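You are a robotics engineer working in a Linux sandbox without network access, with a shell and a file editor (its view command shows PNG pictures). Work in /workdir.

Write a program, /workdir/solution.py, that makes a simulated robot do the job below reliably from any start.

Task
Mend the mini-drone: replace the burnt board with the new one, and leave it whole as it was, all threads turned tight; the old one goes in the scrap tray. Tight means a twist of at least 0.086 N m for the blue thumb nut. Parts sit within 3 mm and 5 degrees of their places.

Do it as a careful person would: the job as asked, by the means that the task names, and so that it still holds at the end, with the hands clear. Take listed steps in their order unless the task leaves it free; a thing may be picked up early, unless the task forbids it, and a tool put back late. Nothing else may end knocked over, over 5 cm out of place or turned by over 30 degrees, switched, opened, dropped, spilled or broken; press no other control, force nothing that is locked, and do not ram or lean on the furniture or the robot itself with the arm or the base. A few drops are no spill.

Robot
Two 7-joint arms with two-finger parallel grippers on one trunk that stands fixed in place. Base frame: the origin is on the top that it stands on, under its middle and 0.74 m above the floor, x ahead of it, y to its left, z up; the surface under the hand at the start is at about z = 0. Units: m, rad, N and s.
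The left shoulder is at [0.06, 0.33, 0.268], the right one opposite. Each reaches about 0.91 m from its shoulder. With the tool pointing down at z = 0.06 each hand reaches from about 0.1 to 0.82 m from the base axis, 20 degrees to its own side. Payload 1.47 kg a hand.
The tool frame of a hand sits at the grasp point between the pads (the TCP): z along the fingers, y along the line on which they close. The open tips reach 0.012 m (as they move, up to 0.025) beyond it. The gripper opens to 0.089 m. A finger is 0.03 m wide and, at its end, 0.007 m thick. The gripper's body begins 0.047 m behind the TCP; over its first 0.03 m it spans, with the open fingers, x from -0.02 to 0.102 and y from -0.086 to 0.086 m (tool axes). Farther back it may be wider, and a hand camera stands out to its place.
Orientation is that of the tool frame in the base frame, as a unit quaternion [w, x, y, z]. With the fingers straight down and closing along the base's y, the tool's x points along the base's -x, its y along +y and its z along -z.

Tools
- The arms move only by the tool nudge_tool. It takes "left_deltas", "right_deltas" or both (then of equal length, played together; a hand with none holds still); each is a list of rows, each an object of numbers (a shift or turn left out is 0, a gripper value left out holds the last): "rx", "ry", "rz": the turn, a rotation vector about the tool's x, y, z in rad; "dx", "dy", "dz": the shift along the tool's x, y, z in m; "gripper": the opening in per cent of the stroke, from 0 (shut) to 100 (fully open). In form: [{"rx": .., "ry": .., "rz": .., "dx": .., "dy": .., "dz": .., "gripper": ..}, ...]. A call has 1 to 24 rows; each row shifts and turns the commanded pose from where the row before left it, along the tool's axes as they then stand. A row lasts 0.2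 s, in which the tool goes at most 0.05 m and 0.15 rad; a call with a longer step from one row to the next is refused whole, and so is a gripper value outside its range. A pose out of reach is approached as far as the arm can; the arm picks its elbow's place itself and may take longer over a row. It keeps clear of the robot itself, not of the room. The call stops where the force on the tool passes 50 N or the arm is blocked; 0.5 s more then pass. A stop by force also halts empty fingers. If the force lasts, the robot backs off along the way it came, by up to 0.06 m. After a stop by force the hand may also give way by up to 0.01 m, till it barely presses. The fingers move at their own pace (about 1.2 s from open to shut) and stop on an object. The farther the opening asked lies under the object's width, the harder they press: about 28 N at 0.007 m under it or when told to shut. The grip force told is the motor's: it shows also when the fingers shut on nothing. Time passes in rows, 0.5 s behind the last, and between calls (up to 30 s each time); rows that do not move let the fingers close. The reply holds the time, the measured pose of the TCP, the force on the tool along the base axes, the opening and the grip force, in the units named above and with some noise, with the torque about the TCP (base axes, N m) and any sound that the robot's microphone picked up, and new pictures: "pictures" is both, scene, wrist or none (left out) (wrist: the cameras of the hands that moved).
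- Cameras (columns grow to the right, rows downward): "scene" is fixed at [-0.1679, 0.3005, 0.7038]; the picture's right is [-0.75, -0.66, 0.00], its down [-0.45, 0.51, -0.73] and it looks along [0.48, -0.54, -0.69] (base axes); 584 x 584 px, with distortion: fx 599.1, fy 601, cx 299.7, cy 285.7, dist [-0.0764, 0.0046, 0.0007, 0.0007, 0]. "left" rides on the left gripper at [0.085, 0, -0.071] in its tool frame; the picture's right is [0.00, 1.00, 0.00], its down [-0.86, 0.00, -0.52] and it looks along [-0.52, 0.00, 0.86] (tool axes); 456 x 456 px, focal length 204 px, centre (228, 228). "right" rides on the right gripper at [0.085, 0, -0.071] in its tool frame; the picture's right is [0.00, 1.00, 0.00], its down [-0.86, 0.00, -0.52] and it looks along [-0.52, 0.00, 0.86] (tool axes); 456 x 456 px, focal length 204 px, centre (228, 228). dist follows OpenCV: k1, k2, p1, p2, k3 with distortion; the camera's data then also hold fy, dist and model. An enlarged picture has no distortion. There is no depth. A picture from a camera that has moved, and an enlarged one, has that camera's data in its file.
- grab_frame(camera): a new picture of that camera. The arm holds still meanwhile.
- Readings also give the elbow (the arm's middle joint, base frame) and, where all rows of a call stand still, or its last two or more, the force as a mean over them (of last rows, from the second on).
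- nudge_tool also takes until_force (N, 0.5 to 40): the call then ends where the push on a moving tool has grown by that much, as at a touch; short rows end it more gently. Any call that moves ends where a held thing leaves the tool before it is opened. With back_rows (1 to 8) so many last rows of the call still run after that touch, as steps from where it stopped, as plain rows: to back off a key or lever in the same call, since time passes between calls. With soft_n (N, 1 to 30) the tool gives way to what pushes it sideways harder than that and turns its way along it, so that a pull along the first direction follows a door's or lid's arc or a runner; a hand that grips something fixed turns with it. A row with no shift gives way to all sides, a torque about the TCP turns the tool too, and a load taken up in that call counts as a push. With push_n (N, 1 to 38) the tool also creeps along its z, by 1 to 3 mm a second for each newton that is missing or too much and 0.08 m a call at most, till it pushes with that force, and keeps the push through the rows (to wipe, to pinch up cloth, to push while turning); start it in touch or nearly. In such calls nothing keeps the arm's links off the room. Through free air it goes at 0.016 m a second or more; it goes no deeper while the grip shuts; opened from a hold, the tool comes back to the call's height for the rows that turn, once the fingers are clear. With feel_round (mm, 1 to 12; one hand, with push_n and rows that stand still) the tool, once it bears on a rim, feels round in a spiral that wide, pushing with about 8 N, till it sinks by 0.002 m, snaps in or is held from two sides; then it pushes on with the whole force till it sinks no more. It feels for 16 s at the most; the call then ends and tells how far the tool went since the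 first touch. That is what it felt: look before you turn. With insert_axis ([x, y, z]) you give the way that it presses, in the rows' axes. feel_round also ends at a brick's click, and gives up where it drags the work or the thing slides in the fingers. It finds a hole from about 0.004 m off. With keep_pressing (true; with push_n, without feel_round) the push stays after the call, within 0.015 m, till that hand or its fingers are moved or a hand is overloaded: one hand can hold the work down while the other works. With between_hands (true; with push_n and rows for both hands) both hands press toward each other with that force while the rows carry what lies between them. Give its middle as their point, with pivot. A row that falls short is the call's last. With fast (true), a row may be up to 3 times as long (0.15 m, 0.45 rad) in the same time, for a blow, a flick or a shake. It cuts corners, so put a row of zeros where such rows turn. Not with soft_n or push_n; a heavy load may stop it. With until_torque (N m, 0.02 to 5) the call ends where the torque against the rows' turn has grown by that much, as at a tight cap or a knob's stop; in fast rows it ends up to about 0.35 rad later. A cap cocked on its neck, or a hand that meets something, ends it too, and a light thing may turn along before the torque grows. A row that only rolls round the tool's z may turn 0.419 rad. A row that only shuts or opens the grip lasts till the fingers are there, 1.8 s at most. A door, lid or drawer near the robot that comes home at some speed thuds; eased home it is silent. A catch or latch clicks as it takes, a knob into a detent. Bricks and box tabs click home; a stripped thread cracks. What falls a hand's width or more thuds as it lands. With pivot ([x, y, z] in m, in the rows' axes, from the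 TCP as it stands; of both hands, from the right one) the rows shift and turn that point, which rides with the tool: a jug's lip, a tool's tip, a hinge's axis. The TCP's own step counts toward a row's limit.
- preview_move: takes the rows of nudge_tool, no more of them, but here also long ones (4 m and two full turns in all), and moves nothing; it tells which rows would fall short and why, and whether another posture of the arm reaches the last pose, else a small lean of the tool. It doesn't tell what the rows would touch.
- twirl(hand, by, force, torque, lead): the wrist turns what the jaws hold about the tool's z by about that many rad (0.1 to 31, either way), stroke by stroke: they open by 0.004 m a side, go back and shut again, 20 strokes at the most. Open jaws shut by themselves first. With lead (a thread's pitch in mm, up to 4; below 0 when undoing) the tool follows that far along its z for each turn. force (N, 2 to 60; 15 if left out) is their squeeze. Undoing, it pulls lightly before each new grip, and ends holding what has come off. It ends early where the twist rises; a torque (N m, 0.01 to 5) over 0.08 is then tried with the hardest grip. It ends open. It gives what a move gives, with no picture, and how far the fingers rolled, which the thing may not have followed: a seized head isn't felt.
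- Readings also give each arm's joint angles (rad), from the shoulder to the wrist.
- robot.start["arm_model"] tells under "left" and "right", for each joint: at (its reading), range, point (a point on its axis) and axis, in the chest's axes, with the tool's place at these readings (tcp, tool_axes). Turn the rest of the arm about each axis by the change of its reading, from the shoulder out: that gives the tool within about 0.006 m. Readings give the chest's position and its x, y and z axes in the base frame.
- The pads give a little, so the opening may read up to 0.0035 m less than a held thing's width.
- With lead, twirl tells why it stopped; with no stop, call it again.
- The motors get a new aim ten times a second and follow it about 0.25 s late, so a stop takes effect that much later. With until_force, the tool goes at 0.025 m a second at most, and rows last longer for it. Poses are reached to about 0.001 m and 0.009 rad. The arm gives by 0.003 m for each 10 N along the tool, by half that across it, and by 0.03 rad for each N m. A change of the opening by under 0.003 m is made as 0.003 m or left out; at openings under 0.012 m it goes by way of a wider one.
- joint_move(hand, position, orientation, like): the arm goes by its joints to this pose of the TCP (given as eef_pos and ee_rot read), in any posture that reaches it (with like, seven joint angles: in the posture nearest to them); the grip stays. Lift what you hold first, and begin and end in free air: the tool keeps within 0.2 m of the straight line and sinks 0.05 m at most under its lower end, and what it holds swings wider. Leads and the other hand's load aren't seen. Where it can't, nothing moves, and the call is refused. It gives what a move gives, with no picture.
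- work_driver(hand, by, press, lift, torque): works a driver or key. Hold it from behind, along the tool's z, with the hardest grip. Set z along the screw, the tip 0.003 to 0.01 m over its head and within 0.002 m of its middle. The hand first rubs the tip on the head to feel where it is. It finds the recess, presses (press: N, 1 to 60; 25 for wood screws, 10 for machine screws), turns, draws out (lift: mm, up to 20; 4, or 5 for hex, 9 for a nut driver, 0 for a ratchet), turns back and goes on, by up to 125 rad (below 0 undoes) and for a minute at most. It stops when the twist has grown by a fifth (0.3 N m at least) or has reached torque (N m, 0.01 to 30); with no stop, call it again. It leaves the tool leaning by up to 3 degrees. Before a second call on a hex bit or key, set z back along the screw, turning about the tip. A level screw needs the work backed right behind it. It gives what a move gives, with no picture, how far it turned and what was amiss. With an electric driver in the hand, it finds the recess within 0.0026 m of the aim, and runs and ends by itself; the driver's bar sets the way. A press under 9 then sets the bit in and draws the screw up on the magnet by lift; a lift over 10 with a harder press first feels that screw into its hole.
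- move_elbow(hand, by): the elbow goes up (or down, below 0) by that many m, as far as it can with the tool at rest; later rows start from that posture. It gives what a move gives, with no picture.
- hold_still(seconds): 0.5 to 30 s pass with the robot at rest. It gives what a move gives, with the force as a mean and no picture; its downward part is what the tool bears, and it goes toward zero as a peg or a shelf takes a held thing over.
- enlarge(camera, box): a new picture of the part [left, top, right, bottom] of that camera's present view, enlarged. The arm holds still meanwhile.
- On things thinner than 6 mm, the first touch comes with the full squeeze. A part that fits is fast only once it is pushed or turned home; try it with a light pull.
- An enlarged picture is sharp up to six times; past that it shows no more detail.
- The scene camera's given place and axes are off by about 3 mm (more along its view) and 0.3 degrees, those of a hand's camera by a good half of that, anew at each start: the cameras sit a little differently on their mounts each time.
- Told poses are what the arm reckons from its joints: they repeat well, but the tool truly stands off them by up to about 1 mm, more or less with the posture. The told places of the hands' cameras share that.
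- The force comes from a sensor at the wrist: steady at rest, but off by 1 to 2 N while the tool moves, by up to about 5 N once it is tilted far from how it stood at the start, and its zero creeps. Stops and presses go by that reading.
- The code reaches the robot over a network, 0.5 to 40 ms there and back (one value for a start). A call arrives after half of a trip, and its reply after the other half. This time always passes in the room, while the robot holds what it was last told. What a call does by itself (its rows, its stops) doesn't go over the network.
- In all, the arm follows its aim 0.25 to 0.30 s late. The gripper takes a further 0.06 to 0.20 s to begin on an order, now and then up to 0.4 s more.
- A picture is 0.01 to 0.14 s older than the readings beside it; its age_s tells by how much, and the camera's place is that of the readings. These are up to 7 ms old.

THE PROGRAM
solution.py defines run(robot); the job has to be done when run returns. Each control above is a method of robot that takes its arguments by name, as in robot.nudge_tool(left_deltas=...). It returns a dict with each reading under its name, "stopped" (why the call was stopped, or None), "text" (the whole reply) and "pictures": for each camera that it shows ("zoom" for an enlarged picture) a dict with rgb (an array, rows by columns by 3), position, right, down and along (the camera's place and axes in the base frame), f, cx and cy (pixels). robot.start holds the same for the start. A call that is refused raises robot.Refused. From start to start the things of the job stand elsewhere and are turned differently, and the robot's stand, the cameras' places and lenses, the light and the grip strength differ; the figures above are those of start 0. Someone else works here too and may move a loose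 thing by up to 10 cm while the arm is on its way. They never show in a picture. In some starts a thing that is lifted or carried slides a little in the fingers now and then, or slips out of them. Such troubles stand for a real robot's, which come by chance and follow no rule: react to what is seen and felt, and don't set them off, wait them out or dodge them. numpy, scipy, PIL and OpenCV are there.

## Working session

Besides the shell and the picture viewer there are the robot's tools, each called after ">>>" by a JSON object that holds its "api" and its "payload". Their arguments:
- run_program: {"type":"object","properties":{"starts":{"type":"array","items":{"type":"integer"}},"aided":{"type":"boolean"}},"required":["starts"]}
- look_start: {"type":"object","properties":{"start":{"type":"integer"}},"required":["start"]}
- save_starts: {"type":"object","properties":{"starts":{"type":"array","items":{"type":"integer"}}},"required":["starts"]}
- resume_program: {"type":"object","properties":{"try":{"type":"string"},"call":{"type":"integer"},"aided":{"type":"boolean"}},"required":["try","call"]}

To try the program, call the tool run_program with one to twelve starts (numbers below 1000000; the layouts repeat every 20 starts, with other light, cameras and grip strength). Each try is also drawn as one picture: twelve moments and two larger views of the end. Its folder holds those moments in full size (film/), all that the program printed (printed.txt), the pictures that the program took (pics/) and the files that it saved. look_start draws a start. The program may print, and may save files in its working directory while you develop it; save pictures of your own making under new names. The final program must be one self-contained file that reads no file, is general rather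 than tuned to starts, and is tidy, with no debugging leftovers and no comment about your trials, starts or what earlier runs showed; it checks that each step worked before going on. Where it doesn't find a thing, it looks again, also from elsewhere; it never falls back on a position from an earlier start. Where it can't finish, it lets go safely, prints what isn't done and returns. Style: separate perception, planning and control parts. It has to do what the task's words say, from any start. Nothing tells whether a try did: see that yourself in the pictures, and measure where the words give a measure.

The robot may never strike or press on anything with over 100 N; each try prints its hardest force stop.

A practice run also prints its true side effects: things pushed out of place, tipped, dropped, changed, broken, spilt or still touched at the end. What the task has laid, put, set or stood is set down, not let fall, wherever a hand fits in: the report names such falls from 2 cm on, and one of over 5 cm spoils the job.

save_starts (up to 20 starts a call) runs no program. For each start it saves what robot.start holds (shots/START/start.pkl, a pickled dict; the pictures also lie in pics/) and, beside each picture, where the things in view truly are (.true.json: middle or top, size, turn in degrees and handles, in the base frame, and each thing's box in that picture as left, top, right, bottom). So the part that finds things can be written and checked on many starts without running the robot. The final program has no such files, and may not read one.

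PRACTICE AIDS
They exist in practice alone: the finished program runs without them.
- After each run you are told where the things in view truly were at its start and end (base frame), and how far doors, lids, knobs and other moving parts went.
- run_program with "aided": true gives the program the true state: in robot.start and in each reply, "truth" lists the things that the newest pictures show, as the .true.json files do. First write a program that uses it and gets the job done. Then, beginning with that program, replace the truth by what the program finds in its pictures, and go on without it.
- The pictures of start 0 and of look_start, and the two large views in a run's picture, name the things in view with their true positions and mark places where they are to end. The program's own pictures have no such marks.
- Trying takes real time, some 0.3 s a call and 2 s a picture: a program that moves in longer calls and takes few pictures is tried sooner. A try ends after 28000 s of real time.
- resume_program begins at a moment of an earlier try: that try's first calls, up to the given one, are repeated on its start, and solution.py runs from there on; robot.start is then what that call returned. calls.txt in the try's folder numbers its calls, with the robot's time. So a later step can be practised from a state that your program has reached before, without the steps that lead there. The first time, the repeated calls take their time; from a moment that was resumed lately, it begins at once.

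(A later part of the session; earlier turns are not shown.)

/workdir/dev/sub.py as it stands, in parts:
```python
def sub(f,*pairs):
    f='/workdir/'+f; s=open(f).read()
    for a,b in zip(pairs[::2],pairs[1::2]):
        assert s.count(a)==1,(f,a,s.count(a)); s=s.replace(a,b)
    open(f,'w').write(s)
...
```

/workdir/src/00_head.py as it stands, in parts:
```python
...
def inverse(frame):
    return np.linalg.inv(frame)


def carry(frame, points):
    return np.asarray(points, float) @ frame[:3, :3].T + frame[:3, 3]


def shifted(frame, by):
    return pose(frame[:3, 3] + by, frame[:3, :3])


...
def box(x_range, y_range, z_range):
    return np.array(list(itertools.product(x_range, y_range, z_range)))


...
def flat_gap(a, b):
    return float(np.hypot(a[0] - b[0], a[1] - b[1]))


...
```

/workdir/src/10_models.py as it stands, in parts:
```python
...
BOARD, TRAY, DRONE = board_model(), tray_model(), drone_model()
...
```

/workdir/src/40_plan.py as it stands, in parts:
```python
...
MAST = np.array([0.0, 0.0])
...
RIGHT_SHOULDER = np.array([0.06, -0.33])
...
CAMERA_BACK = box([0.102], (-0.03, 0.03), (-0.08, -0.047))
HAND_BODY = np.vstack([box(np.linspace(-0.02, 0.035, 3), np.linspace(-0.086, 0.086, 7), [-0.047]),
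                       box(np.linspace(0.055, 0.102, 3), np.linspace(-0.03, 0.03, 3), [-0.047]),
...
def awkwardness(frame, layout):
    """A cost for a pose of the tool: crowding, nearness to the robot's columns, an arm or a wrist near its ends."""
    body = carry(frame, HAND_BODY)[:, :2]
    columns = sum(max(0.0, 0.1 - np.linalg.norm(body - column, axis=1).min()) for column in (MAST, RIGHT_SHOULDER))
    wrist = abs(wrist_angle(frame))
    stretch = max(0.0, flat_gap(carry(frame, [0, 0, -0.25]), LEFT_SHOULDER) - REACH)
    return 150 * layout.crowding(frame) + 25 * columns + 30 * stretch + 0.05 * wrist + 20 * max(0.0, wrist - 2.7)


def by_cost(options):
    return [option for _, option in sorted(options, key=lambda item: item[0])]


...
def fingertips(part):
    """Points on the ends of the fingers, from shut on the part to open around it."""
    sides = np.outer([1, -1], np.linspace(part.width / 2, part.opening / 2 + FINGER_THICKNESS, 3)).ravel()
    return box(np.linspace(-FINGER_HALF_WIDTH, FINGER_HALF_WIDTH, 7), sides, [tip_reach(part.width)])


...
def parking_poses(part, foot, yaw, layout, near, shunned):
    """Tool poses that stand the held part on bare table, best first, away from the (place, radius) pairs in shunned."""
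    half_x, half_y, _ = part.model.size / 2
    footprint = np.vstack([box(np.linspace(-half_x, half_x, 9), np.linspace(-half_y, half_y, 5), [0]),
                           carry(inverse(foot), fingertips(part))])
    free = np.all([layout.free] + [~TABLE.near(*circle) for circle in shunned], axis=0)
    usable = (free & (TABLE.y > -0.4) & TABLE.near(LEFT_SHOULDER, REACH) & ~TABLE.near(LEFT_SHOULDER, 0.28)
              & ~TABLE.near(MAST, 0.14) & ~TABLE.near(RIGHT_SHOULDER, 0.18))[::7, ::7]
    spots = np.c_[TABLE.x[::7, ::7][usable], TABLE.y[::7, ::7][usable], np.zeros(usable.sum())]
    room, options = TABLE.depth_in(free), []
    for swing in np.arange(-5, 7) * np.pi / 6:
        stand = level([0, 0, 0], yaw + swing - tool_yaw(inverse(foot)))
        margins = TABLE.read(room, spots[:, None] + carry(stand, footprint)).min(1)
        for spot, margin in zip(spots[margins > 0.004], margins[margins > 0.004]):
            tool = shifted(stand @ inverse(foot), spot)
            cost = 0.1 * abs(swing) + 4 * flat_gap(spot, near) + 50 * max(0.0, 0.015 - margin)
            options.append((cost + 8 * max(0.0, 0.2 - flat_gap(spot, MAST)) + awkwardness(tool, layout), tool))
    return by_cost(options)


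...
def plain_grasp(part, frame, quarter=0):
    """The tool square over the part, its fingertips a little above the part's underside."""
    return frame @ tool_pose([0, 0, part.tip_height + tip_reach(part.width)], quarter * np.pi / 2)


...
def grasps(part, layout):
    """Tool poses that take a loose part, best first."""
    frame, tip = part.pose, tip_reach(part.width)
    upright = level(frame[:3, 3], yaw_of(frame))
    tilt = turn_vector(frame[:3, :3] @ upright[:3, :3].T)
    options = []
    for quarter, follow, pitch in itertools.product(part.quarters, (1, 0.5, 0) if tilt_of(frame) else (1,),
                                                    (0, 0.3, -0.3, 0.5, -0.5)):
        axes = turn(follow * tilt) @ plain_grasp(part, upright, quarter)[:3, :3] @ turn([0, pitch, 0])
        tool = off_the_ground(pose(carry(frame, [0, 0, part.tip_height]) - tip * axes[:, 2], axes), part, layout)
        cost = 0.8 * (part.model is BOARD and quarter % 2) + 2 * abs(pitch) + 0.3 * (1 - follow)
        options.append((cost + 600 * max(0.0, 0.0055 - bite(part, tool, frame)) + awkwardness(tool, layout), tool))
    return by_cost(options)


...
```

```bash
cd /workdir && cat src/50_control.py
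```

```text
# ======================================================================================
# Control
# ======================================================================================

GIVE = 0.0003             # metres that the arm yields along the tool for each newton
ROLL_ROW = 0.41           # the longest row that only rolls
SETTLE = [{}] * 4         # rows in which the arm comes to rest


def quaternion(frame):
    x, y, z, w = map(float, Rotation.from_matrix(frame[:3, :3]).as_quat())
    return [w, x, y, z]


def jaws(opening):
    return {"gripper": float(np.clip(100 * opening / STROKE, 0, 100))}


def rolls(angle, most=ROLL_ROW):
    count = int(abs(angle) / most) + 1
    return [{"rz": float(angle / count)}] * count


def after(frame, rows):
    """The pose that the rows lead to."""
    for row in rows:
        frame = frame @ pose([row.get(key, 0) for key in ("dx", "dy", "dz")], turn([row.get(key, 0) for key in ("rx", "ry", "rz")]))
    return frame


class Helper:
    """The right arm. It keeps out of the way, except while it holds the drone down."""

    RESTS = ((pose([0.298, -0.33, 0.87], turn([0, 1.8, 0]) @ turn([0, 0, np.pi])), [0, -0.7, 0, 1.3, 0, 1.2, 0]),
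             (tool_pose([0.36, -0.36, 0.58], -0.5), [0, -0.2, 0, 1.2, 0, 2.2, -2.7]))
    AT_WORK = [0.1, -0.3, 0, 2.5, 0.5, 1.3, 0.7]
    HOVER = 0.12

    def __init__(self, robot):
        self.robot = robot
        self.tool = None                    # its pose on the drone, while it is at work there
        self.height = 0.0
        self.stowed = False

    def swing(self, frame, joints):
        """Move by the joints; tells whether the arm could."""
        try:
            self.robot.joint_move(hand="right", position=frame[:3, 3].tolist(), orientation=quaternion(frame), like=joints)
        except self.robot.Refused:
            return False
        return True

    def sink(self, by, stride, first=(), **options):
        """Go straight down, or up; gives why the move was stopped, if it was."""
        count = int(abs(by) / stride) + 1
        row = dict(zip(("dx", "dy", "dz"), (-self.tool[2, :3] * by / count).tolist()))
        reply = self.robot.nudge_tool(right_deltas=[*first, *[row] * count], **options)
        self.height = reply["right_eef_pos"][2] - self.tool[2, 3]
        return reply["stopped"]

    def hold_down(self, poses):
        """Press on the drone, at the first of the poses that the arm can take."""
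        self.stowed = False
        self.tool = next((tool for tool in poses if self.swing(raised(tool, self.HOVER), self.AT_WORK)), None)
        if self.tool is None:
            raise Setback("the right hand can't reach the drone")
        self.sink(self.HOVER - 0.025, 0.02, first=[jaws(STEADYING_GAP)], until_force=8)
        if not self.sink(self.height + 0.006, 0.0015, until_force=3) or abs(self.height) > 0.005:
            raise Setback("the right hand didn't meet the drone's rim")
        reply = self.robot.nudge_tool(right_deltas=[{}] * 6, push_n=10, keep_pressing=True,
                                      insert_axis=(-self.tool[2, :3]).tolist())
        if reply["right_eef_pos"][2] < self.tool[2, 3] - 0.006:
            raise Setback("the right hand slid off the drone's rim")

    def stow(self):
        """Lift the hand off, and point the arm upward, clear of the left arm's ways."""
        if self.tool is not None:
            self.sink(self.height - self.HOVER, 0.02)
            self.tool = None
        self.stowed = self.stowed or any(self.swing(frame, joints) for frame, joints in self.RESTS)
        if not self.stowed:
            raise Trouble("the right arm can't be moved out of the way")


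class Hand:
    """The left arm, its gripper and its camera.

    The joints move in coarse steps, so the measured pose scatters round the commanded one,
    from which all rows start. Both are kept: pose and aim.
    """

    JOINT_END = 2.85                        # of the wrist's last joint

    def __init__(self, robot):
        self.robot = robot
        self.mount = np.zeros(6)
        self.load = None                    # the part that it holds,
        self.grip = None                    # that part's pose in the tool frame,
        self.grip_seen = None               # and that pose as the camera last saw it
        self.rest()
        self.aim = self.pose
        self.lens = View(robot.grab_frame(camera="left")["pictures"]["left"])
        self.lens_place = inverse(self.pose) @ self.lens.told

    def note(self, reply):
        w, x, y, z = reply["left_ee_rot"]
        self.pose = pose(reply["left_eef_pos"], Rotation.from_quat([x, y, z, w]).as_matrix())
        self.width = reply["left_grip_width"]
        self.joint = reply["left_joint angles"][6]
        self.force = np.array(reply.get("left_mean force", reply["left_ft_force"]), float)
        return reply

    def play(self, rows, **options):
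        """Run the rows; gives why they were stopped, if they were."""
        for first in range(0, len(rows), 24):
            reply = self.note(self.robot.nudge_tool(left_deltas=rows[first:first + 24], **options))
            stopped = reply["stopped"]
            self.aim = self.pose if stopped or "out of reach" in reply["text"] else after(self.aim, rows[first:first + 24])
            if self.load and (self.width < self.load.width - 0.005 or "left the tool" in (stopped or "")):
                part, self.load = self.load, None
                part.state, part.pose = ASTRAY, level([*self.pose[:2, 3], 0], 0)
                raise Setback(f"the {part.name} slipped out of the fingers")
            if stopped:
                return stopped
        return None

    def rest(self):
        self.note(self.robot.hold_still(seconds=0.5))

    def rows_in_reach(self, rows):
        """How many of the rows the arm can follow."""
        short = re.search(r"fall short: rows? (\d+)", self.robot.preview_move(left_deltas=rows)["text"])
        return int(short.group(1)) - 1 if short else len(rows)

    def can_reach(self, *poses):
        rows = rows_along(route(self.aim, poses[0]) + list(poses[1:]), stride=0.2, swing=0.7)
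        return len(rows) <= 24 and self.rows_in_reach(rows) == len(rows)

    def go(self, goal, within=0.004):
        """Move through free air."""
        poses = route(self.aim, goal)
        for _ in range(2):
            stopped = self.play(rows_along(poses, stride=0.025 if self.load else 0.035) + SETTLE)
            miss = inverse(self.aim) @ self.pose
            gap = np.linalg.norm(miss[:3, 3]) + 0.05 * np.linalg.norm(turn_vector(miss))
            trust = 0.25 if gap < 0.002 else 1.0
            self.aim = self.aim @ pose(trust * miss[:3, 3], turn(trust * turn_vector(miss)))
            short = np.linalg.norm(self.aim[:3, 3] - goal[:3, 3])
            if stopped or short > 0.04:
                break
            if short < (0.001 if within < 0.01 else within):
                return
            poses = [self.aim, goal]
        if stopped or short > within:
            raise Setback(f"the arm didn't get through: {stopped or 'out of reach'}")

    def shift(self, by, stride=0.02):
        self.play(rows_along([self.aim, shifted(self.aim, by)], stride) + [{}])

    def feel(self, by, force=3.0, stride=0.0015):
        """Move slowly by that much, or till something is touched; tells which."""
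        start, along = self.aim, np.divide(by, np.linalg.norm(by))
        if not self.play(rows_along([start, shifted(start, by)], stride), until_force=force):
            return False
        self.aim = shifted(start, along * ((self.pose - start)[:3, 3] @ along))
        return True

    def open(self, opening):
        self.load = None
        if abs(self.width - opening) > 0.002:
            self.play([jaws(opening)])

    def shut_on(self, part):
        """Close the fingers; tells whether they hold something of the part's width."""
        self.play([jaws(0)])
        return -0.004 < self.width - part.width < 0.0025

    def take(self, part, grip):
        part.state, self.load, self.grip, self.grip_seen = HELD, part, grip, None

    def pull(self):
        """Lift what is gripped a little and set it back; gives the upward force on the tool while it was up."""
        self.play([{"dz": -0.002}] * 2 + SETTLE)
        self.rest()
        force = self.force[2]
        self.play([{"dz": 0.002}] * 2)
        return force

    def twirl(self, torque):
        """Turn forward with the hardest grip; tells whether the twist rose to that torque."""
        reply = self.note(self.robot.twirl(hand="left", by=1.0, force=60, torque=torque, lead=PITCH / MM))
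        self.aim = self.pose
        return "rose" in reply["text"]

    def meets(self, torque):
        """Roll forward slowly; tells whether what is gripped resists with that twist."""
        return "torque" in (self.play(rolls(0.6, 0.03), until_torque=torque) or "")

    def roll_room(self, low, high):
        """The part of that range of wrist angles through which the tool can roll from here."""
        back, forth = (min(0.24 * max(0, self.rows_in_reach([{"rz": sign * 0.24}] * 24) - 1), self.JOINT_END + sign * self.joint)
                       for sign in (-1, 1))
        return max(low, wrist_angle(self.aim) - forth), min(high, wrist_angle(self.aim) + back)

    def roll_to(self, wrist, opening):
        """Open the fingers and roll the tool to that wrist angle, which falls as the tool rolls forward."""
        self.play([jaws(opening)] + rolls(wrist_angle(self.aim) - wrist))

    def raise_elbow(self):
        """Undo the sinking of the elbow that long rolls bring about."""
        self.note(self.robot.move_elbow(hand="left", by=0.2))

    def hidden(self):
        """Boxes around the fingers and the load, which the camera can't see through."""
        inner, tip = self.width / 2, tip_reach(self.width)
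        boxes = [box((-0.016, 0.016), (side * inner, side * (inner + spread)), heights)
                 for side in (1, -1) for spread, heights in ((0.012, (-0.02, tip)), (0.045, (-0.05, -0.01)))]
        boxes.append(box((-0.02, 0.035), (-0.09, 0.09), (-0.07, -0.045)))
        if self.load:
            x, y, z = self.load.model.size + 0.002
            boxes.append(carry(self.grip, box((-x / 2, x / 2), (-y / 2, y / 2), (0, z))))
        return [carry(self.pose, corners) for corners in boxes]

    def view_of(self, picture, masked=True):
        view = View(picture, self.mount)
        self.pose = view.told @ inverse(self.lens_place)
        view.hide(self.hidden() if masked else ())
        return view

    def look_around(self):
        return self.view_of(self.robot.grab_frame(camera="left")["pictures"]["left"])

    def look_at(self, point, field, masked=True):
        """An enlarged picture that shows about field metres around the point."""
        local = carry(inverse(self.pose @ self.lens_place), point)
        side = self.lens.rgb.shape[0]
        size = int(np.clip(self.lens.focal[0] * field / local[2], side / 6, side))
        left, top = np.clip(self.lens.centre + self.lens.focal * local[:2] / local[2] - size / 2, 0, side - size).astype(int).tolist()
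        picture = self.robot.enlarge(camera="left", box=[left, top, left + size, top + size])["pictures"]["zoom"]
        return self.view_of(picture, masked)
```

```bash
cd /workdir && cat src/60_bench.py
```

```text
# ======================================================================================
# Tracking
# ======================================================================================

SURVEYS = ((([0.30, -0.05, 0.33], 0.5 * np.pi), ([0.33, -0.08, 0.33], np.pi)),
           (([0.20, 0.05, 0.24], 0.75 * np.pi), ([0.40, 0.05, 0.30], 0.5 * np.pi), ([0.34, -0.25, 0.28], 1.25 * np.pi)))


class Bench:
    """Keeps track of the things on the table, by looking at them with the hand camera."""

    def __init__(self, hand):
        self.hand = hand
        self.drone, self.layout = None, None
        self.nuts = [Part(f"{name} nut", NUT, 0.0024, 0.010, 0.008, seat=stud + [0, 0, CANOPY.size[2]])
                     for name, stud in zip(("first", "second"), STUDS)]
        self.canopy = Part("canopy", CANOPY, 0.006, 0.013, STUD_HEIGHT)
        self.old_board = Part("burnt board", BOARD, 0.0018, 0.012, burnt=True)
        self.new_board = Part("new board", BOARD, 0.0018, 0.012, 0.014, burnt=False, state=ASIDE)
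        self.plate = Part("drone", BARE_PLATE)
        self.parts = [self.canopy, self.old_board, self.new_board, self.plate, *self.nuts]

    def others(self, part=None):
        """The parts whose places are known, but for that one."""
        return [other for other in self.parts if other not in (part, self.plate)
                and other.state not in (HELD, ASTRAY) and other.pose is not None]

    def around(self, part=None):
        """The layout as it is now, without that part."""
        return self.layout.furnish(self.drone, self.others(part))

    def survey(self, stations=SURVEYS[0]):
        """Wide pictures from above: they give the layout and the drone's rough place."""
        views = []
        self.hand.open(STROKE)
        for place, yaw in stations:
            self.hand.go(tool_pose(place, yaw))
            views.append(self.hand.look_around())
        where = ~TABLE.near(MAST, 0.12) & ~TABLE.near(RIGHT_SHOULDER, 0.13)
        if self.drone is not None:
            where &= TABLE.near(self.drone[:2, 3], 0.15)
        found = agreed([sightings(TABLE, view, DRONE, 0.0, where) for view in views])
        if not found:
            raise Setback("the drone isn't in view")
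        place, yaw = found[0][1][:3, 3], yaw_of(found[0][1])
        before = np.pi if self.drone is None else yaw_of(self.drone)
        self.put_drone(level(place, before + wrap(4 * (yaw - before)) / 4))      # the ducts look alike each quarter turn
        if self.layout is None:
            self.layout = Layout(views, self.drone)
        elif stations is SURVEYS[0] or self.layout.tray is None:
            self.layout.renew(views)
        return views

    def put_drone(self, frame):
        """Note the drone's place. Its frame keeps pointing the way it did."""
        yaw = yaw_of(frame)
        if np.cos(yaw - (np.pi if self.drone is None else yaw_of(self.drone))) < 0:
            yaw += np.pi
        self.drone = level([*frame[:2, 3], PLATE_Z], yaw)
        for part in self.parts:
            if part.mounted:
                part.pose = raised(self.drone @ part.seat, part.rise)

    def guesses(self, part):
        """Places to look for a part: where it was last seen, then, with the hand free, what surveys show."""
        if part.pose is not None:
            yield level(part.middle - part.model.size * [0, 0, 0.5], yaw_of(part.pose))
        for stations in () if self.hand.load else SURVEYS:
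            views = self.survey(stations)
            if part.mounted:
                yield part.pose
            else:
                yield from self.candidates(views, part)

    def candidates(self, views, part):
        """The likeliest places of a loose part in wide pictures: on the table or, if it has fallen, on the drone."""
        middle = self.drone[:2, 3]
        found = agreed([sightings(TABLE, view, part.model, 0.002, self.layout.depth < 0.02) for view in views])
        found = [(score * (0.4 if flat_gap(frame[:2, 3], middle) < 0.1 else 1), frame) for score, frame in found]
        if part.state == ASTRAY:
            grid = patch(middle, 0.16, TABLE.grain)
            found += agreed([sightings(grid, view, part.model, PLATE_Z, grid.near(middle, 0.12)) for view in views])
        known = [other.pose[:2, 3] for other in self.others(part) if other.model is part.model]
        return by_cost([(-score, frame) for score, frame in found if flat_gap(frame[:2, 3], MAST) > 0.05
                        and all(flat_gap(frame[:2, 3], place) > 0.015 for place in known)])[:4]

    def look_down(self, point, field, yaw=None):
        """Close pictures from above: from two places, or with a load in the hand from one."""
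        pairs = lookouts(point, tool_yaw(self.hand.pose) if yaw is None else yaw, self.layout)
        for pair in pairs[:12]:
            stops = pair[:1] if self.hand.load else pair
            if self.hand.can_reach(*stops):
                views = []
                for stop in stops:
                    self.hand.go(stop, within=0.03)
                    views.append(self.hand.look_at(point, field))
                return views
        return []

    def find(self, part, yaw=None):
        """Measure a part's pose, searching for it if it has gone. Gives the pictures."""
        for guess in self.guesses(part):
            field = 0.13 if part.mounted else part.model.size[0] + (0.07 if part.state == ASTRAY else 0.05)
            views = self.look_down(guess[:3, 3] + part.model.size * [0, 0, 0.5], field, yaw)
            if part.mounted:
                frame = recognise(views, part, guess, LYING)
            else:
                frame = recognise(views, part, guess, FREE, self.around(part).grounds_near(guess[:2, 3], 0.03))
            if frame is not None and not any(other.model is part.model and flat_gap(frame[:2, 3], other.pose[:2, 3]) < 0.008
                                             and not part.mounted for other in self.others(part)):
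                part.pose = frame if part.mounted else self.layout.settled(frame)
                return views
        raise Setback(f"the {part.name} isn't in view")

    def find_drone(self, yaw=None):
        """Measure the drone's pose by the uppermost part on its plate. Gives the pictures."""
        top = next(part for part in self.parts if part.mounted)
        views = self.find(top, yaw)
        frame = top.pose
        if self.hand.mount.any():
            frame = fit(views, top.model, level([*frame[:2, 3], PLATE_Z], yaw_of(frame)), AT_HEIGHT)[0]
        if top.model is BOARD:
            plate, share = fit(views, PLATE, frame, AT_HEIGHT, reach=1.2 * MM)
            frame = plate if share > 0.5 else frame
        if top is not self.canopy and top is not self.new_board:
            top.seat = self.new_board.seat = np.eye(4) if np.cos(yaw_of(frame) - yaw_of(self.drone)) > 0 else HALF_TURN
        self.put_drone(frame)
        return views

    def find_tray(self):
        """Measure the tray's pose. Gives it, and the pictures."""
        rough = self.layout.tray
        views = self.look_down(rough[:3, 3] + [0, 0, 0.02], 0.16) if rough is not None else []
        if views:
            tray, share = fit(views, TRAY, level([*rough[:2, 3], 0], yaw_of(rough)), AT_HEIGHT, reach=8 * MM)
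            if share > 0.35:
                return tray, views
        raise Setback("the scrap tray isn't in view")

    def in_tray(self, part):
        """Whether the part is seen to lie inside the tray."""
        tray, views = self.find_tray()
        frame = recognise(views, part, raised(tray, TRAY_FLOOR), FREE)
        return frame is not None and np.all(np.abs(inverse(tray) @ frame)[:3, 3] < [0.04, 0.04, 0.014])

    def calibrate(self):
        """Correct the hand camera's mount from pictures of the canopy all round."""
        hand, canopy = self.hand, self.canopy
        views = self.find_drone()
        middle = carry(canopy.pose, [0, 0, 0.02])
        for swing in (0.5, 0, -0.5):
            stop = tool_pose(middle + [0, 0, 0.075], easy_yaw(middle) + swing * np.pi)
            hand.go(stop)
            views.append(hand.look_at(middle, 0.11))
        frames = [recognise([view], canopy, canopy.pose, LYING) for view in views]
        if any(frame is None for frame in frames):
            raise Setback("the canopy isn't in every picture")
        place, mount = mount_from(views, frames)
        views[0].correct(mount)
        frame, _ = fit(views, CANOPY, level([*place, PLATE_Z], yaw_of(frames[0])), AT_HEIGHT, with_mount=True)
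        if np.mean([support([view], CANOPY, frame) for view in views]) < 0.7:
            raise Setback("the pictures of the canopy don't agree")
        hand.mount = views[0].mount
        self.put_drone(frame)

    def confirm(self, part):
        """One more picture of a part, from just above it; gives how it has to be moved to fit that picture."""
        view = self.hand.look_at(carry(part.pose, [0, 0, 0.006]), part.model.size[0] + 0.03)
        frame, share = fit([view], part.model, part.pose, AT_HEIGHT * [1, 1, 1, 1, 1, 1e-3 if part.model is NUT else 1])
        if share < 0.5:
            raise Setback(f"the {part.name} isn't where it was")
        change, part.pose = frame @ inverse(part.pose), frame
        return change

    def check_grip(self):
        """See whether the load has slid in the fingers since the last look; gives by how much."""
        hand, model = self.hand, self.hand.load.model
        grip = hand.grip if hand.grip_seen is None else hand.grip_seen
        view = hand.look_at(carry(hand.pose @ grip, [0, 0, 0.006]), model.size[0] + 0.03, masked=False)
        guess = hand.pose @ grip
        fits = [fit([view], model, hand.pose @ shifted(grip, [0, 0, sunk]), IN_JAWS, 4 * MM, hand.pose[:3, :3])
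                for sunk in (0, 0.004, 0.008)]
        frame, share = max(fits, key=lambda found: found[1] + 0.05 * (found is fits[0]))
        if share < 0.45:
            return np.inf
        corners = box(*[(-0.5, 0.5)] * 2, [0.5]) * model.size * (0.1 if model is NUT else 1)
        slid = np.abs(view.project(carry(frame, corners)) - view.project(carry(guess, corners))).mean(0).max()
        slid *= view.grain_at(frame[:3, 3]) * (hand.grip_seen is not None)
        if slid > 0.4 * MM:
            hand.grip = inverse(hand.pose) @ frame @ inverse(hand.grip_seen) @ hand.grip
        if slid > 0.4 * MM or hand.grip_seen is None:
            hand.grip_seen = inverse(hand.pose) @ frame
        return slid

    def seat_error(self, part):
        """How a part that was put on stands against its place: sideways, in height and in angle."""
        seat = self.drone @ part.seat
        views = self.look_down(carry(seat, [0, 0, part.model.size[2] / 2]), 0.11 if part is self.canopy else 0.09)
        frame = recognise(views, part, part.pose, LYING if part.model is NUT else FREE)
        if frame is None:
            return np.inf, np.inf, np.inf
        part.pose = frame
        if part is not self.canopy:
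            base, share = fit(views, CANOPY if part.model is NUT else PLATE, self.drone, LYING)
            seat = base @ part.seat if share > 0.4 else seat
        error = inverse(seat) @ frame
        return np.hypot(*error[:2, 3]), error[2, 3], 0.0 if part.model is NUT else np.linalg.norm(turn_vector(error))
```

```bash
cd /workdir && cat src/70_job.py; cat dev/wrap.py; cat dev/sub.py; cat build.sh; cat dev/ctx.sh
```

```text
# ======================================================================================
# The job
# ======================================================================================

TIGHT = 0.11              # N m; the twist that a nut has to bear, with a margin over what is asked
ATTEMPTS = 8              # at each step


class Repair:
    """The steps of the job."""

    def __init__(self, robot):
        self.helper = Helper(robot)
        self.hand = Hand(robot)
        self.bench = Bench(self.hand)
        self.inspected = False

    def steps_left(self):
        """The steps that are still to do, in their order, as (name, action, parts)."""
        bench, steps = self.bench, []
        if not self.hand.mount.any():
            steps.append(("look over the table", self.look_over, ()))
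        if bench.old_board.state != SCRAPPED:
            steps += [(f"take off the {part.name}", self.take_off, (part,))
                      for part in (*bench.nuts, bench.canopy) if part.state != ASIDE]
            steps.append(("scrap the burnt board", self.scrap, (bench.old_board,)))
        steps += [(f"put on the {part.name}", self.put_on, (part,)) for part in (bench.new_board, bench.canopy, *bench.nuts)
                  if not (part.mounted and bench.new_board.mounted)]
        steps += [(f"tighten the {nut.name}", self.tighten, (nut,)) for nut in bench.nuts if not nut.tight]
        return steps + [("inspect the drone", self.inspect, ())] * (not self.inspected)

    def look_over(self):
        self.helper.stow()
        self.bench.survey()
        self.bench.calibrate()

    # ---- taking and laying down

    def first_in_reach(self, poses):
        return next((tool for tool in poses[:80] if self.hand.can_reach(tool @ pose([0, 0, -0.055]), tool)), None)

    def close_in(self, part, poses):
        """Bring the open fingers around a part, at the first of the poses that the arm can take."""
        hand = self.hand
        tool = self.first_in_reach(poses)
        if tool is None:
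            raise Setback(f"the {part.name} is out of reach")
        hand.open(part.opening)
        hand.go(tool @ pose([0, 0, -0.055]))
        tool = self.bench.confirm(part) @ tool
        hand.go(tool @ pose([0, 0, -0.004 - part.model.size[2] + part.tip_height]))
        if hand.feel(tool[:3, 3] - hand.aim[:3, 3]):
            if hand.pose[2, 3] - tool[2, 3] > 0.003:
                raise Setback(f"the fingers met something by the {part.name}")
            hand.shift([0, 0, 0.001])

    def pick(self, part):
        hand, bench = self.hand, self.bench
        if part.mounted:
            bench.find_drone()
            self.close_in(part, mounted_grasps(part, bench.around(part)))
        else:
            bench.find(part)
            self.close_in(part, (righting_grasps if part.toppled else grasps)(part, bench.around(part)))
        if part.model is NUT and part.mounted:
            self.unscrew(part)
        grip = held_as(part, hand.pose)
        if not hand.shut_on(part):
            raise Setback(f"the fingers missed the {part.name}")
        lift = np.array([0, 0, part.entry + 0.005]) if part.mounted else -0.04 * hand.pose[:3, 2]
        hand.take(part, grip)
        bench.check_grip()
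        hand.shift(lift, stride=0.008)

    def lower(self, tool, above, force=3.0):
        """Lower the load onto its place from that height; gives how far above the place it stopped."""
        hand = self.hand
        hand.go(raised(tool, above))
        hand.feel([0, 0, -above - 0.005], force)
        return hand.pose[2, 3] - tool[2, 3]

    def let_go(self, state):
        hand, part = self.hand, self.hand.load
        part.pose, part.state = hand.pose @ hand.grip, state
        hand.open(part.opening)
        hand.shift(-0.04 * hand.pose[:3, 2])

    def lay_aside(self, part):
        """Stand the load on a bare place near the drone. The nuts leave the best place to the canopy."""
        hand, bench = self.hand, self.bench
        layout, near, yaw, shunned = bench.around(part), bench.drone[:2, 3], tool_yaw(hand.pose), []
        if bench.canopy.mounted and bench.old_board.mounted:
            foot = inverse(plain_grasp(bench.canopy, np.eye(4)))
            shunned = [(tool[:2, 3], 0.065) for tool in parking_poses(bench.canopy, foot, yaw, layout, near, [])[:1]]
        for _ in range(8):
            foot = footing(part, hand.grip)
            poses = parking_poses(part, foot, yaw, layout, near, shunned)[:12]
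            if not poses:
                break
            tool = self.first_in_reach(poses)
            spot = (poses[0] if tool is None else tool) @ foot
            shunned.append((spot[:2, 3], 0.02))
            if tool is None:
                continue
            hand.go(raised(tool, 0.045))
            bench.check_grip()
            tool = spot @ inverse(footing(part, hand.grip))
            if not hand.feel([0, 0, -0.03], force=6, stride=0.005) and self.lower(tool, 0.012) < 0.005:
                self.let_go(ASIDE)
                part.pose = level([*part.middle[:2], 0], yaw_of(spot))
                return
            hand.shift([0, 0, 0.04])
        raise Setback(f"there is no room for the {part.name}")

    def take_off(self, part):
        if not self.hand.load:
            self.pick(part)
        self.lay_aside(part)

    def lay_in_tray(self, part):
        hand, bench = self.hand, self.bench
        if not hand.load:
            self.pick(part)
        tray, _ = bench.find_tray()
        bench.check_grip()
        tool = self.first_in_reach(tray_poses(tray, hand.grip, bench.around(part)))
        if tool is None:
            raise Setback("the scrap tray is out of reach")
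        if self.lower(tool, 0.025) > 0.008:
            raise Setback(f"the {part.name} met the tray's rim")
        self.let_go(ASTRAY)

    def scrap(self, part):
        if part.state != ASTRAY or not self.bench.in_tray(part):
            self.lay_in_tray(part)
            if not self.bench.in_tray(part):
                raise Setback(f"the {part.name} isn't seen in the tray")
        part.state = SCRAPPED

    # ---- putting together

    def take_square(self, part):
        """Get a part into a hold that fits between the studs; from any other it is laid down and taken again."""
        hand = self.hand
        for _ in range(4):
            if not hand.load:
                self.pick(part)
            if self.bench.check_grip() < np.inf and hand.grip[2, 2] < -0.94 and abs(hand.grip[1, 1]) > 0.99:
                return
            self.lay_aside(part)
        raise Setback(f"the {part.name} can't be taken square")

    def put_on(self, part):
        hand, bench = self.hand, self.bench
        self.take_square(part)

        def seat():
            frame = bench.drone @ part.seat
            if part.model is NUT:
                frame = level(frame[:3, 3], easy_yaw(frame[:3, 3]) - tool_yaw(inverse(hand.grip)))
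            return frame @ inverse(hand.grip)

        bench.find_drone(tool_yaw(seat()))
        part.rise = THREAD_LENGTH * (part.model is NUT)
        for across in np.array([[0, 0, 0], [1, 0, 0], [-1, 0, 0], [0, 1, 0], [0, -1, 0]]) * 0.9 * MM:
            hand.go(raised(seat(), part.entry + 0.008))
            if bench.check_grip() == np.inf:
                raise Setback(f"the {part.name} has shifted in the fingers")
            tool = raised(seat() @ pose(across), part.rise)
            height = self.lower(tool, part.entry - part.rise + 0.003)
            if height > part.leeway:
                hand.feel([0, 0, -height - 0.004], force=6)
                height = hand.pose[2, 3] - tool[2, 3]
            if -0.003 < height < part.leeway:
                self.let_go(MOUNTED)
                return self.check_seat(part)
            if height < 0:
                break
        hand.shift([0, 0, part.entry + 0.012], stride=0.008)
        raise Setback(f"the {part.name} doesn't go onto its seat")

    def check_seat(self, part):
        aside, above, askew = self.bench.seat_error(part)
        play = 2.5 if part is self.bench.canopy else 1          # the canopy hides the plate, which may have moved under it
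        if aside > 0.002 * play or above > part.rise + 0.002 or askew > np.radians(4) * play:
            part.state = ASTRAY
            raise Setback(f"the {part.name} doesn't sit in its place")

    # ---- threads

    def stroke(self, nut, angle, bearing, pace=ROLL_ROW, **options):
        """Grip the nut, bear on it and turn it, following its thread; tells whether the turn was stopped."""
        hand = self.hand
        if not hand.shut_on(nut):
            raise Setback(f"the fingers missed the {nut.name}")
        wrist = wrist_angle(hand.aim)
        stopped = hand.play([{"dz": bearing * GIVE}] + rolls(angle, pace), **options)
        nut.rise = float(np.clip(nut.rise + (wrist_angle(hand.aim) - wrist) * THREAD_LEAD, 0, THREAD_LENGTH))
        nut.pose = level([*hand.pose[:2, 3], (self.bench.drone @ nut.seat)[2, 3] + nut.rise], 0)
        hand.play([{"dz": float(hand.aim[2, 3] - plain_grasp(nut, nut.pose)[2, 3])}])
        return stopped is not None

    def unscrew(self, nut):
        """Turn the nut off its thread, till it can be lifted without the drone. Bearing on it keeps the drone still."""
        hand = self.hand
        low, high = hand.roll_room(-WRIST_SWEEP, WRIST_SWEEP)
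        for _ in range(int(80 / max(high - low, 1.0))):
            hand.roll_to(low, nut.opening)
            may_be_off = nut.rise == THREAD_LENGTH
            if may_be_off:
                hand.rest()
            unladen = hand.force[2]
            self.stroke(nut, low - high, bearing=10)
            if may_be_off and hand.pull() > unladen - 1.0:
                return
        raise Setback(f"the {nut.name} doesn't come off")

    def screw_down(self, nut, low, high):
        """Run the nut down its thread till it meets the canopy, and turn it tight there."""
        hand, stops = self.hand, 0
        low, high = hand.roll_room(low, high)
        for _ in range(int(70 / max(high - low, 1.0))):
            hand.roll_to(high, nut.opening)
            near = nut.rise < 0.0012
            stopped = self.stroke(nut, high - low, bearing=5, pace=0.22 if near else ROLL_ROW, until_torque=0.09)
            stops = (stops + 1) * stopped
            if stops > (0 if near else 1):
                hand.roll_to(high - 0.2, nut.opening)
                if hand.twirl(TIGHT + 0.04):
                    hand.roll_to(high - 0.2, nut.opening)
                    nut.tight = hand.shut_on(nut) and hand.meets(TIGHT)
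            if nut.tight:
                nut.rise = 0.0
                return hand.open(nut.opening)
        raise Setback(f"the {nut.name} doesn't get tight")

    def tighten(self, nut):
        bench = self.bench
        if self.helper.tool is None:
            views = bench.find_drone()
            if nut.rise == THREAD_LENGTH and recognise(views, nut, nut.pose, LYING) is None:
                nut.state = ASTRAY
                raise Setback(f"the {nut.name} isn't on its stud")
            self.stand_aside()
            self.helper.hold_down(steadying_poses(bench.drone, bench.around())[:12])
        low, high = free_sweep(nut, self.helper.tool)
        self.close_in(nut, [screwing_grasp(nut, wrist) for wrist in np.linspace(high, low, 6)])
        self.screw_down(nut, low, high)
        self.hand.shift([0, 0, 0.055])

    def stand_aside(self):
        """Make room for the right hand."""
        place = self.bench.drone[:3, 3] + [0, 0.17, 0.15]
        self.hand.go(tool_pose(place, easy_yaw(place) + wrist_angle(self.hand.pose)))

    def release_drone(self):
        if self.helper.tool is not None:
            self.stand_aside()
            self.helper.stow()

    def inspect(self):
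        """See that canopy and nuts sit in their places."""
        self.release_drone()
        self.bench.find_drone()
        for nut in self.bench.nuts:
            aside, above, _ = self.bench.seat_error(nut)
            if aside > 0.002 or above > 0.002:
                nut.tight = False
                raise Setback(f"the {nut.name} doesn't sit on the canopy")
        self.inspected = True

    # ---- after a setback, and at the end

    def back_off(self):
        hand = self.hand
        if not hand.load:
            hand.open(hand.width + 0.008)
        hand.shift([0, 0, max(0.0, CRUISE - hand.pose[2, 3])], stride=0.012)
        self.release_drone()

    def start_afresh(self):
        """Free the hand and look over the table again."""
        if self.hand.load:
            self.lay_aside(self.hand.load)
        self.bench.survey()

    def finish(self):
        """Set down what is still held, and leave the work."""
        hand = self.hand
        try:
            self.back_off()
            if hand.load:
                self.lay_aside(hand.load)
        except (Trouble, hand.robot.Refused):
            if hand.load:
                hand.feel([0, 0, -hand.pose[2, 3]], stride=0.004)
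                self.let_go(ASTRAY)
        hand.shift([0, 0, max(0.0, 0.2 - hand.pose[2, 3])])


def run(robot):
    repair = Repair(robot)
    setbacks = collections.Counter()
    while repair.steps_left():
        name, action, parts = repair.steps_left()[0]
        try:
            if setbacks[name]:
                repair.back_off()
            repair.hand.raise_elbow()
            if setbacks[name] and setbacks[name] % 2 == 0:
                repair.start_afresh()
            action(*parts)
            print("done:", name)
        except (Trouble, robot.Refused) as trouble:
            print(f"{name}: {trouble}")
            setbacks[name] += 1
            if setbacks[name] >= ATTEMPTS:
                print("not done:", ", ".join(step[0] for step in repair.steps_left()))
                break
    repair.finish()

# ---- dev logging
import time as _time, pickle as _pickle
_LOG=open('log.txt','w',buffering=1); _N=[0]; _TRUTH={}
np.set_printoptions(precision=4,suppress=True,linewidth=200)
def log(*a): print(*a,file=_LOG)
def _p(F): return f"[{F[0,3]*1e3:.1f} {F[1,3]*1e3:.1f} {F[2,3]*1e3:.1f}] y{np.degrees(yaw_of(F)):.1f} t{np.degrees(tilt_of(F)):.1f}"
class _Proxy:
    def __init__(s,r): s.r=r; s.start=r.start; s.Refused=r.Refused
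    def __getattr__(s,name):
        f=getattr(s.r,name)
        def call(**kw):
            rep=f(**kw); _N[0]+=1
            rows=kw.get('left_deltas',[]); o={k:v for k,v in kw.items() if k not in('left_deltas','right_deltas','orientation','like')}
            if name=='preview_move':
                m=re.search(r'fall short.*',rep['text']); log(_N[0],'preview',len(rows),m.group(0)[:150] if m else 'ok'); return rep
            g=[round(r['gripper']) for r in rows if 'gripper' in r]
            ex=' | '.join(l for l in rep['text'].split('\n') if not l.startswith(('left_','right_','chest','t:','left joints','truth','picture')))[:260]
            if 'left_eef_pos' in rep:
                log(_N[0],name[:5],len(rows),g or '',o or '',f"t={rep['t']}",rep['left_eef_pos'],'q7',rep['left_joint angles'][6],*(('E',rep['left_elbow']) if name=='move_elbow' or not rows or len(rows)>12 else ()),'w',rep['left_grip_width'],'F',rep.get('left_mean force',rep['left_ft_force']),'T',rep['left_ft_torque'],ex,*((rep['right_eef_pos'],rep['right_ft_force']) if abs(rep['right_eef_pos'][2])<0.5 else ()))
            else: log(_N[0],name,o)
            for t in rep.get('truth') or []:
                if 'centre' in t and t['name'] in ('ducted frame','drone canopy','new board','burnt board','blue thumb nut') and rep.get('pictures'): log('      truth',t['name'],t['centre'],t['yaw'],t['tilt'],t['foot_top_z'])
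            return rep
        return call
def _trace(owner,name,show):
    f=getattr(owner,name)
    def g(*a,**k):
        r=f(*a,**k); log('   ',name,show(a,r)); return r
    setattr(owner,name,g)
_fit=fit
def fit(views,model,guess,slack=FREE,reach=2.5*MM,axes=np.eye(3),with_mount=False):
    F,q=_fit(views,model,guess,slack,reach,axes,with_mount)
    log('    fit',model.name,len(views),'from',_p(guess),'to',_p(F),round(float(q),2),views[0].mount*1e3 if with_mount else ''); return F,q
_trace(Bench,'check_grip',lambda a,r:(round(float(r)*1e3,2),a[0].hand.grip[:3,3]*1e3,np.degrees(np.arcsin(a[0].hand.grip[0,2])).round(1)))
_trace(Bench,'survey',lambda a,r:(_p(a[0].drone),a[0].layout.tray is not None and _p(a[0].layout.tray),a[0].layout.pad is not None and _p(a[0].layout.pad)))
_trace(Bench,'candidates',lambda a,r:[_p(f) for f in r])
_trace(Bench,'find_tray',lambda a,r:_p(r[0]))
_trace(Hand,'go',lambda a,r:((a[0].pose-a[1])[:3,3]*1e3).round(1).tolist()+((a[0].aim-a[1])[:3,3]*1e3).round(1).tolist())
_trace(Hand,'pull',lambda a,r:r)
_trace(Hand,'meets',lambda a,r:r)
_trace(Repair,'stroke',lambda a,r:(r,round(a[1].rise*1e3,2)))
_trace(Bench,'seat_error',lambda a,r:np.array(r)*[1e3,1e3,57.3])
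_trace(Repair,'lower',lambda a,r:round(r*1e3,2))
_trace(Hand,'roll_room',lambda a,r:(np.round(a[1:],2),np.round(r,2)))
_held=held_as
def held_as(part,tool):
    g=_held(part,tool); log('    held_as',g[:3,3]*1e3,np.degrees(np.arcsin(g[0,2])).round(1)); return g
_print=print
def print(*a,**k):
    _print(*a,**k)
    if 'file' not in k: _print('#####',*a,file=_LOG)
_run=run
def run(robot):
    t=_time.time()
    _run(_Proxy(robot)); print('calls',_N[0],'wall',round(_time.time()-t))
def sub(f,*pairs):
    f='/workdir/'+f; s=open(f).read()
    for a,b in zip(pairs[::2],pairs[1::2]):
        assert s.count(a)==1,(f,a,s.count(a)); s=s.replace(a,b)
    open(f,'w').write(s)
def between(f,a,b,new):
    f='/workdir/'+f; s=open(f).read(); i=s.index(a); j=s.index(b,i) if b else len(s)
    open(f,'w').write(s[:i]+new+s[j:])
#!/bin/sh
# ./build.sh [dev/extra.py ...] : src/*.py (+ extras) -> solution.py
cd /workdir && cat src/*.py "$@" > solution.py && python -m py_compile solution.py && wc -l solution.py
#!/bin/sh
# ctx.sh RUN 'message regex' BEFORE [truth regex] [AFTER] [COLS]: log before the first such message
sed 's/stops so far: [0-9]*, the hardest at [0-9]* N//; s/; the commanded pose is now the measured one//; s/ T \[[^]]*\]//; s/np.float64//' runs/$1/log.txt | grep -v ' preview [0-9]* ok' | awk -v keep="${4:-NONE}" '/^ +truth/{ if($0 !~ keep) next; if(last[$2 $3 $4]==$0) next; last[$2 $3 $4]=$0 } {print}' | grep -m1 -B$3 -A${5:-0} "$2" | cut -c1-${6:-170}
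```

```bash
cd /workdir && cat > dev/ed.py <<'EOF'
from sub import *
# 1. parking with the next grasp in mind
sub('src/40_plan.py',
'''    """Tool poses that stand the held part on bare table, best first, away from the (place, radius) pairs in shunned."""
    half_x, half_y, _ = part.model.size / 2
    footprint = np.vstack([box(np.linspace(-half_x, half_x, 9), np.linspace(-half_y, half_y, 5), [0]),
                           carry(inverse(foot), fingertips(part))])
''','''    """Tool poses that stand the held part on bare table where it can be taken again, best first.

    They keep away from the (place, radius) pairs in shunned.
    """
    half_x, half_y, _ = part.model.size / 2
    retakes = [plain_grasp(part, np.eye(4), quarter) for quarter in (0, 2)]
    footprint = np.vstack([box(np.linspace(-half_x, half_x, 9), np.linspace(-half_y, half_y, 5), [0]),
                           carry(inverse(foot), fingertips(part)), carry(retakes[0], fingertips(part))])
''',
'''            options.append((cost + 8 * max(0.0, 0.2 - flat_gap(spot, MAST)) + awkwardness(tool, layout), tool))
    return by_cost(options)
''','''            cost += 8 * max(0.0, 0.2 - flat_gap(spot, MAST))
            again = min(awkwardness(shifted(stand @ retake, spot), layout) for retake in retakes)
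            options.append((cost + max(awkwardness(tool, layout), 2 * again), tool))
    return by_cost(options)
''',
'cost = 0.8 * (part.model is BOARD and quarter % 2)','cost = 1.5 * (part.model is BOARD and quarter % 2)',
# 2. columns
'''    columns = sum(max(0.0, 0.1 - np.linalg.norm(body - column, axis=1).min()) for column in (MAST, RIGHT_SHOULDER))
''','''    columns = sum(max(0.0, room - np.linalg.norm(body - column, axis=1).min())
                  for column, room in ((MAST, 0.1), (RIGHT_SHOULDER, 0.125)))
''',
# 3. hand body, leaflet
'np.linspace(-0.086, 0.086, 7)','np.linspace(-0.075, 0.075, 7)',
)
EOF
cd dev && python ed.py; cd ..; cat dev/d4.py | head -60; cat dev/maps.py | head -40; cat dev/lib.py | head -40
```

```text
exec(open('dev/maps.py').read().split("if __name__")[0])
import time
ims=[]
for s in (0,2,4,5,7,14,16,18):
    vs,D,lay=layout_of(f'019_start{s}'); im=draw(vs,lay); t0=time.time()
    D=level([*D[:2,3],PLATE_Z],yaw_of(D))
    class H: pass
    B=Bench(H()); B.layout=lay; B.put_drone(D)
    def mark(pts,c):
        for p in pts: cv2.circle(im,tuple(((p[:2]-TABLE.corner)/TABLE.grain).astype(int).tolist()),1,c,-1)
    foot=inverse(plain_grasp(B.canopy,np.eye(4))); yaw=easy_yaw(D[:3,3]); out=[]
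    for part in (*B.nuts,B.canopy,B.new_board):
        L=B.around(part); sh=[(t[:2,3],0.065) for t in parking_poses(B.canopy,foot,yaw,L,D[:2,3],[])[:1]] if B.canopy.mounted and part is not B.canopy else []
        f=inverse(plain_grasp(part,np.eye(4))); ps=parking_poses(part,f,yaw,L,D[:2,3],sh); T=ps[0]
        part.pose=T@f; part.state=ASIDE; mark(carry(T,fingertips(part)),(255,255,0)); mark(carry(T,CAMERA_BACK),(0,255,255)); out.append((len(ps),round(awkwardness(T,L),2)))
        if part is B.canopy:
            g=inverse(plain_grasp(B.nuts[0],np.eye(4))); g=pose([-.014,0,.019],turn([0,np.pi/2,0])); f=footing(B.nuts[0],g); T=parking_poses(B.nuts[0],f,yaw,B.around(),D[:2,3],[])[0]; mark(carry(T,HAND_BODY),(255,0,0)); out.append(('R',round(awkwardness(T,L),2)))
    im[B.around().things>0.009]=im[B.around().things>0.009]*0.7+[0,0,70]
    hold=steadying_poses(D,B.around())[0]; mark(carry(hold,box([0],[0],np.linspace(-.2,.02,12))),(255,255,255))
    sw=[np.round(free_sweep(Part('n',NUT).__class__ and type('N',(),dict(pose=D@n.seat,tip_height=n.tip_height,width=n.width)),hold),1) for n in B.nuts]
    print(s,out,sw,round(time.time()-t0,1))
    im=im[::-1].copy(); cv2.putText(im,str(s),(5,25),0,1,(255,255,0),2); ims.append(im)
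show(ims,4)
exec(open('/workdir/dev/lib.py').read())
def layout_of(run,k=0):
    L=open(f'/workdir/runs/{run}/log.txt').read().split('\n')
    i=[i for i,l in enumerate(L) if l.startswith('    survey')][k]
    ns=[int(l.split()[0]) for l in L[:i] if re.match(r'\d+ grab_frame',l)][-2:]
    m=re.search(r"\[(.*?)\] y([-\d.]+)",L[i]); D=level(np.array(m.group(1).split(),float)*1e-3,np.radians(float(m.group(2))))
    vs=[View(pic(run,n)) for n in ns]
    for v in vs:
        h=Hand.__new__(Hand); h.width=STROKE; h.load=None
        h.pose=v.told@inverse(pose([0.085,0,-0.071],Rotation.from_matrix(np.array([[0,1,0],[-.857,0,-.515],[-.515,0,.857]]).T).as_matrix())); v.hide(h.hidden())
    return vs,D,Layout(vs,D)
def draw(vs,lay):
    rgb,shown=TABLE.flatten(vs[0],0); r2,s2=TABLE.flatten(vs[1],0)
    im=np.where(shown[...,None],rgb,r2*s2[...,None])*0.8
    im[lay.bare]=im[lay.bare]*0.6+[0,90,0]
    im[lay.heights>0.05]=im[lay.heights>0.05]*0.6+[70,0,70]
    return np.ascontiguousarray(im.clip(0,255).astype('u1'))
if __name__=='__main__':
    ims=[]
    for s in (0,1,2,4,5,7,14,18):
        vs,D,lay=layout_of(f'019_start{s}'); im=draw(vs,lay)[::-1].copy(); cv2.putText(im,str(s),(5,25),0,1,(255,255,0),2); ims.append(im)
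    show(ims,4)
import json,glob,sys,pickle,os
for _f in sorted(glob.glob('/workdir/src/*.py')): exec(open(_f).read())
np.set_printoptions(precision=2,suppress=True,linewidth=190)
def pic(run,n):
    ns=[int(l.split()[0]) for l in open(f'/workdir/runs/{run}/log.txt') if re.match(r'\d+ (enlarge|grab_frame)',l)]
    f=sorted((x for x in glob.glob(f'/workdir/runs/{run}/pics/*.png') if '/000_' not in x),key=lambda x:int(os.path.basename(x).split('_')[0]))[-len(ns):][ns.index(n)]; j=json.load(open(f[:-4]+'.json')); j['rgb']=cv2.imread(f)[...,::-1].copy(); return j
def P(F): return f"[{F[0,3]*1e3:.2f} {F[1,3]*1e3:.2f} {F[2,3]*1e3:.2f}] y{np.degrees(yaw_of(F)):.1f} t{np.degrees(tilt_of(F)):.1f}"
def calls(run):
    out={}
    for l in open(f'/workdir/runs/{run}/log.txt'):
        m=re.match(r'(\d+) .*t=([\d.]+) (\[[^\]]*\])',l)
        if m: out[int(m.group(1))]=np.array(eval(m.group(3)))
    return out
def overlay(view,model,F,scale=1):
    im=cv2.resize(view.rgb.clip(0,255).astype('u1'),None,fx=scale,fy=scale)
    e=find_edges(view,model,F,0.8*MM); ok=e[3]&(abs(edge_misses(view,F,e))<0.25e-3)
    for p,o in zip(view.project(carry(F,e[0])),ok): cv2.circle(im,tuple(((p+.5)*scale).astype(int)),1,(0,255,0) if o else (255,0,0),-1)
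    return im
def show(ims,cols=4,name='a'):
    ims=list(ims); h,w=ims[0].shape[:2]; ims=[cv2.resize(i.clip(0,255).astype('u1'),(w,h)) for i in ims]
    while len(ims)%cols and len(ims)>cols: ims.append(np.zeros_like(ims[0]))
    cv2.imwrite(f'/workdir/view/{name}.png',np.vstack([np.hstack(ims[i:i+cols]) for i in range(0,len(ims),cols)])[...,::-1])
```

```bash
cd /workdir && grep -n "other arm" runs/020_start4/log.txt | head -5 | cut -c1-420; grep -n "#####" runs/020_start4/log.txt | cut -c1-200 | head -30; grep -n "#####" runs/020_start12/log.txt | cut -c1-200 | tail -22
```

```text
120:26 preview 4 fall short: row 1, 2, 3 (row 1: the arm would meet the other arm; short by 0.004 m and 0.157 rad; another posture of the arm reaches the last pose)
473:183 preview 5 fall short: row 4, 5 (row 4: the arm would meet the other arm; short by 0.009 m and 0.0 rad; no clear posture reaches the last pose from here; it does
597:217 preview 6 fall short: row 4 (row 4: the arm would meet the other arm; short by 0.004 m and 0.0 rad; another posture of the arm reaches the last pose)
729:233 nudge 18   t=395.6 [0.1244, -0.1407, 0.1247] q7 -0.799 E [0.11, 0.2401, 0.547] w 0.0888 F [-0.2, 0.1, 0.3] T [-0.02, -0.01, 0.0] left hand out of reach, approached as far as the arm can: row 1 (row 1: the arm would meet the other arm; short by 0.01 m and 0.0 rad)
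732:235 nudge 2   t=397.1 [0.1245, -0.1407, 0.1246] q7 -0.799 w 0.0888 F [-0.2, 0.1, 0.2] T [-0.02, -0.03, 0.0] left hand out of reach, approached as far as the arm can: row 1 (row 1: the arm would meet the other arm; short by 0.01 m and 0.0 rad)
95:##### done: look over the table
220:##### done: take off the first nut
343:##### done: take off the second nut
419:##### done: take off the canopy
524:##### scrap the burnt board: the scrap tray isn't in view
551:##### done: scrap the burnt board
730:##### put on the new board: the arm didn't get through: out of reach
735:##### put on the new board: the arm didn't get through: out of reach
740:##### put on the new board: the arm didn't get through: out of reach
745:##### put on the new board: the arm didn't get through: out of reach
750:##### put on the new board: the arm didn't get through: out of reach
755:##### put on the new board: the arm didn't get through: out of reach
760:##### put on the new board: the arm didn't get through: out of reach
765:##### put on the new board: the arm didn't get through: out of reach
766:##### not done: put on the new board, put on the canopy, put on the first nut, put on the second nut, tighten the first nut, tighten the second nut, inspect the drone
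770:##### calls 264 wall 835
419:##### done: take off the canopy
526:##### done: scrap the burnt board
665:##### done: put on the new board
787:##### done: put on the canopy
914:##### done: put on the first nut
1041:##### done: put on the second nut
1141:##### done: tighten the first nut
1149:##### tighten the second nut: the second nut is out of reach
1194:##### tighten the second nut: the second nut is out of reach
1246:##### tighten the second nut: the second nut isn't on its stud
1374:##### done: put on the second nut
1401:##### tighten the second nut: the second nut isn't on its stud
1529:##### done: put on the second nut
1576:##### tighten the second nut: the second nut isn't on its stud
1703:##### done: put on the second nut
1730:##### tighten the second nut: the second nut isn't on its stud
1857:##### done: put on the second nut
1904:##### tighten the second nut: the second nut isn't on its stud
2031:##### done: put on the second nut
2058:##### tighten the second nut: the second nut isn't on its stud
2059:##### not done: put on the second nut, tighten the second nut, inspect the drone
2063:##### calls 633 wall 1957
```

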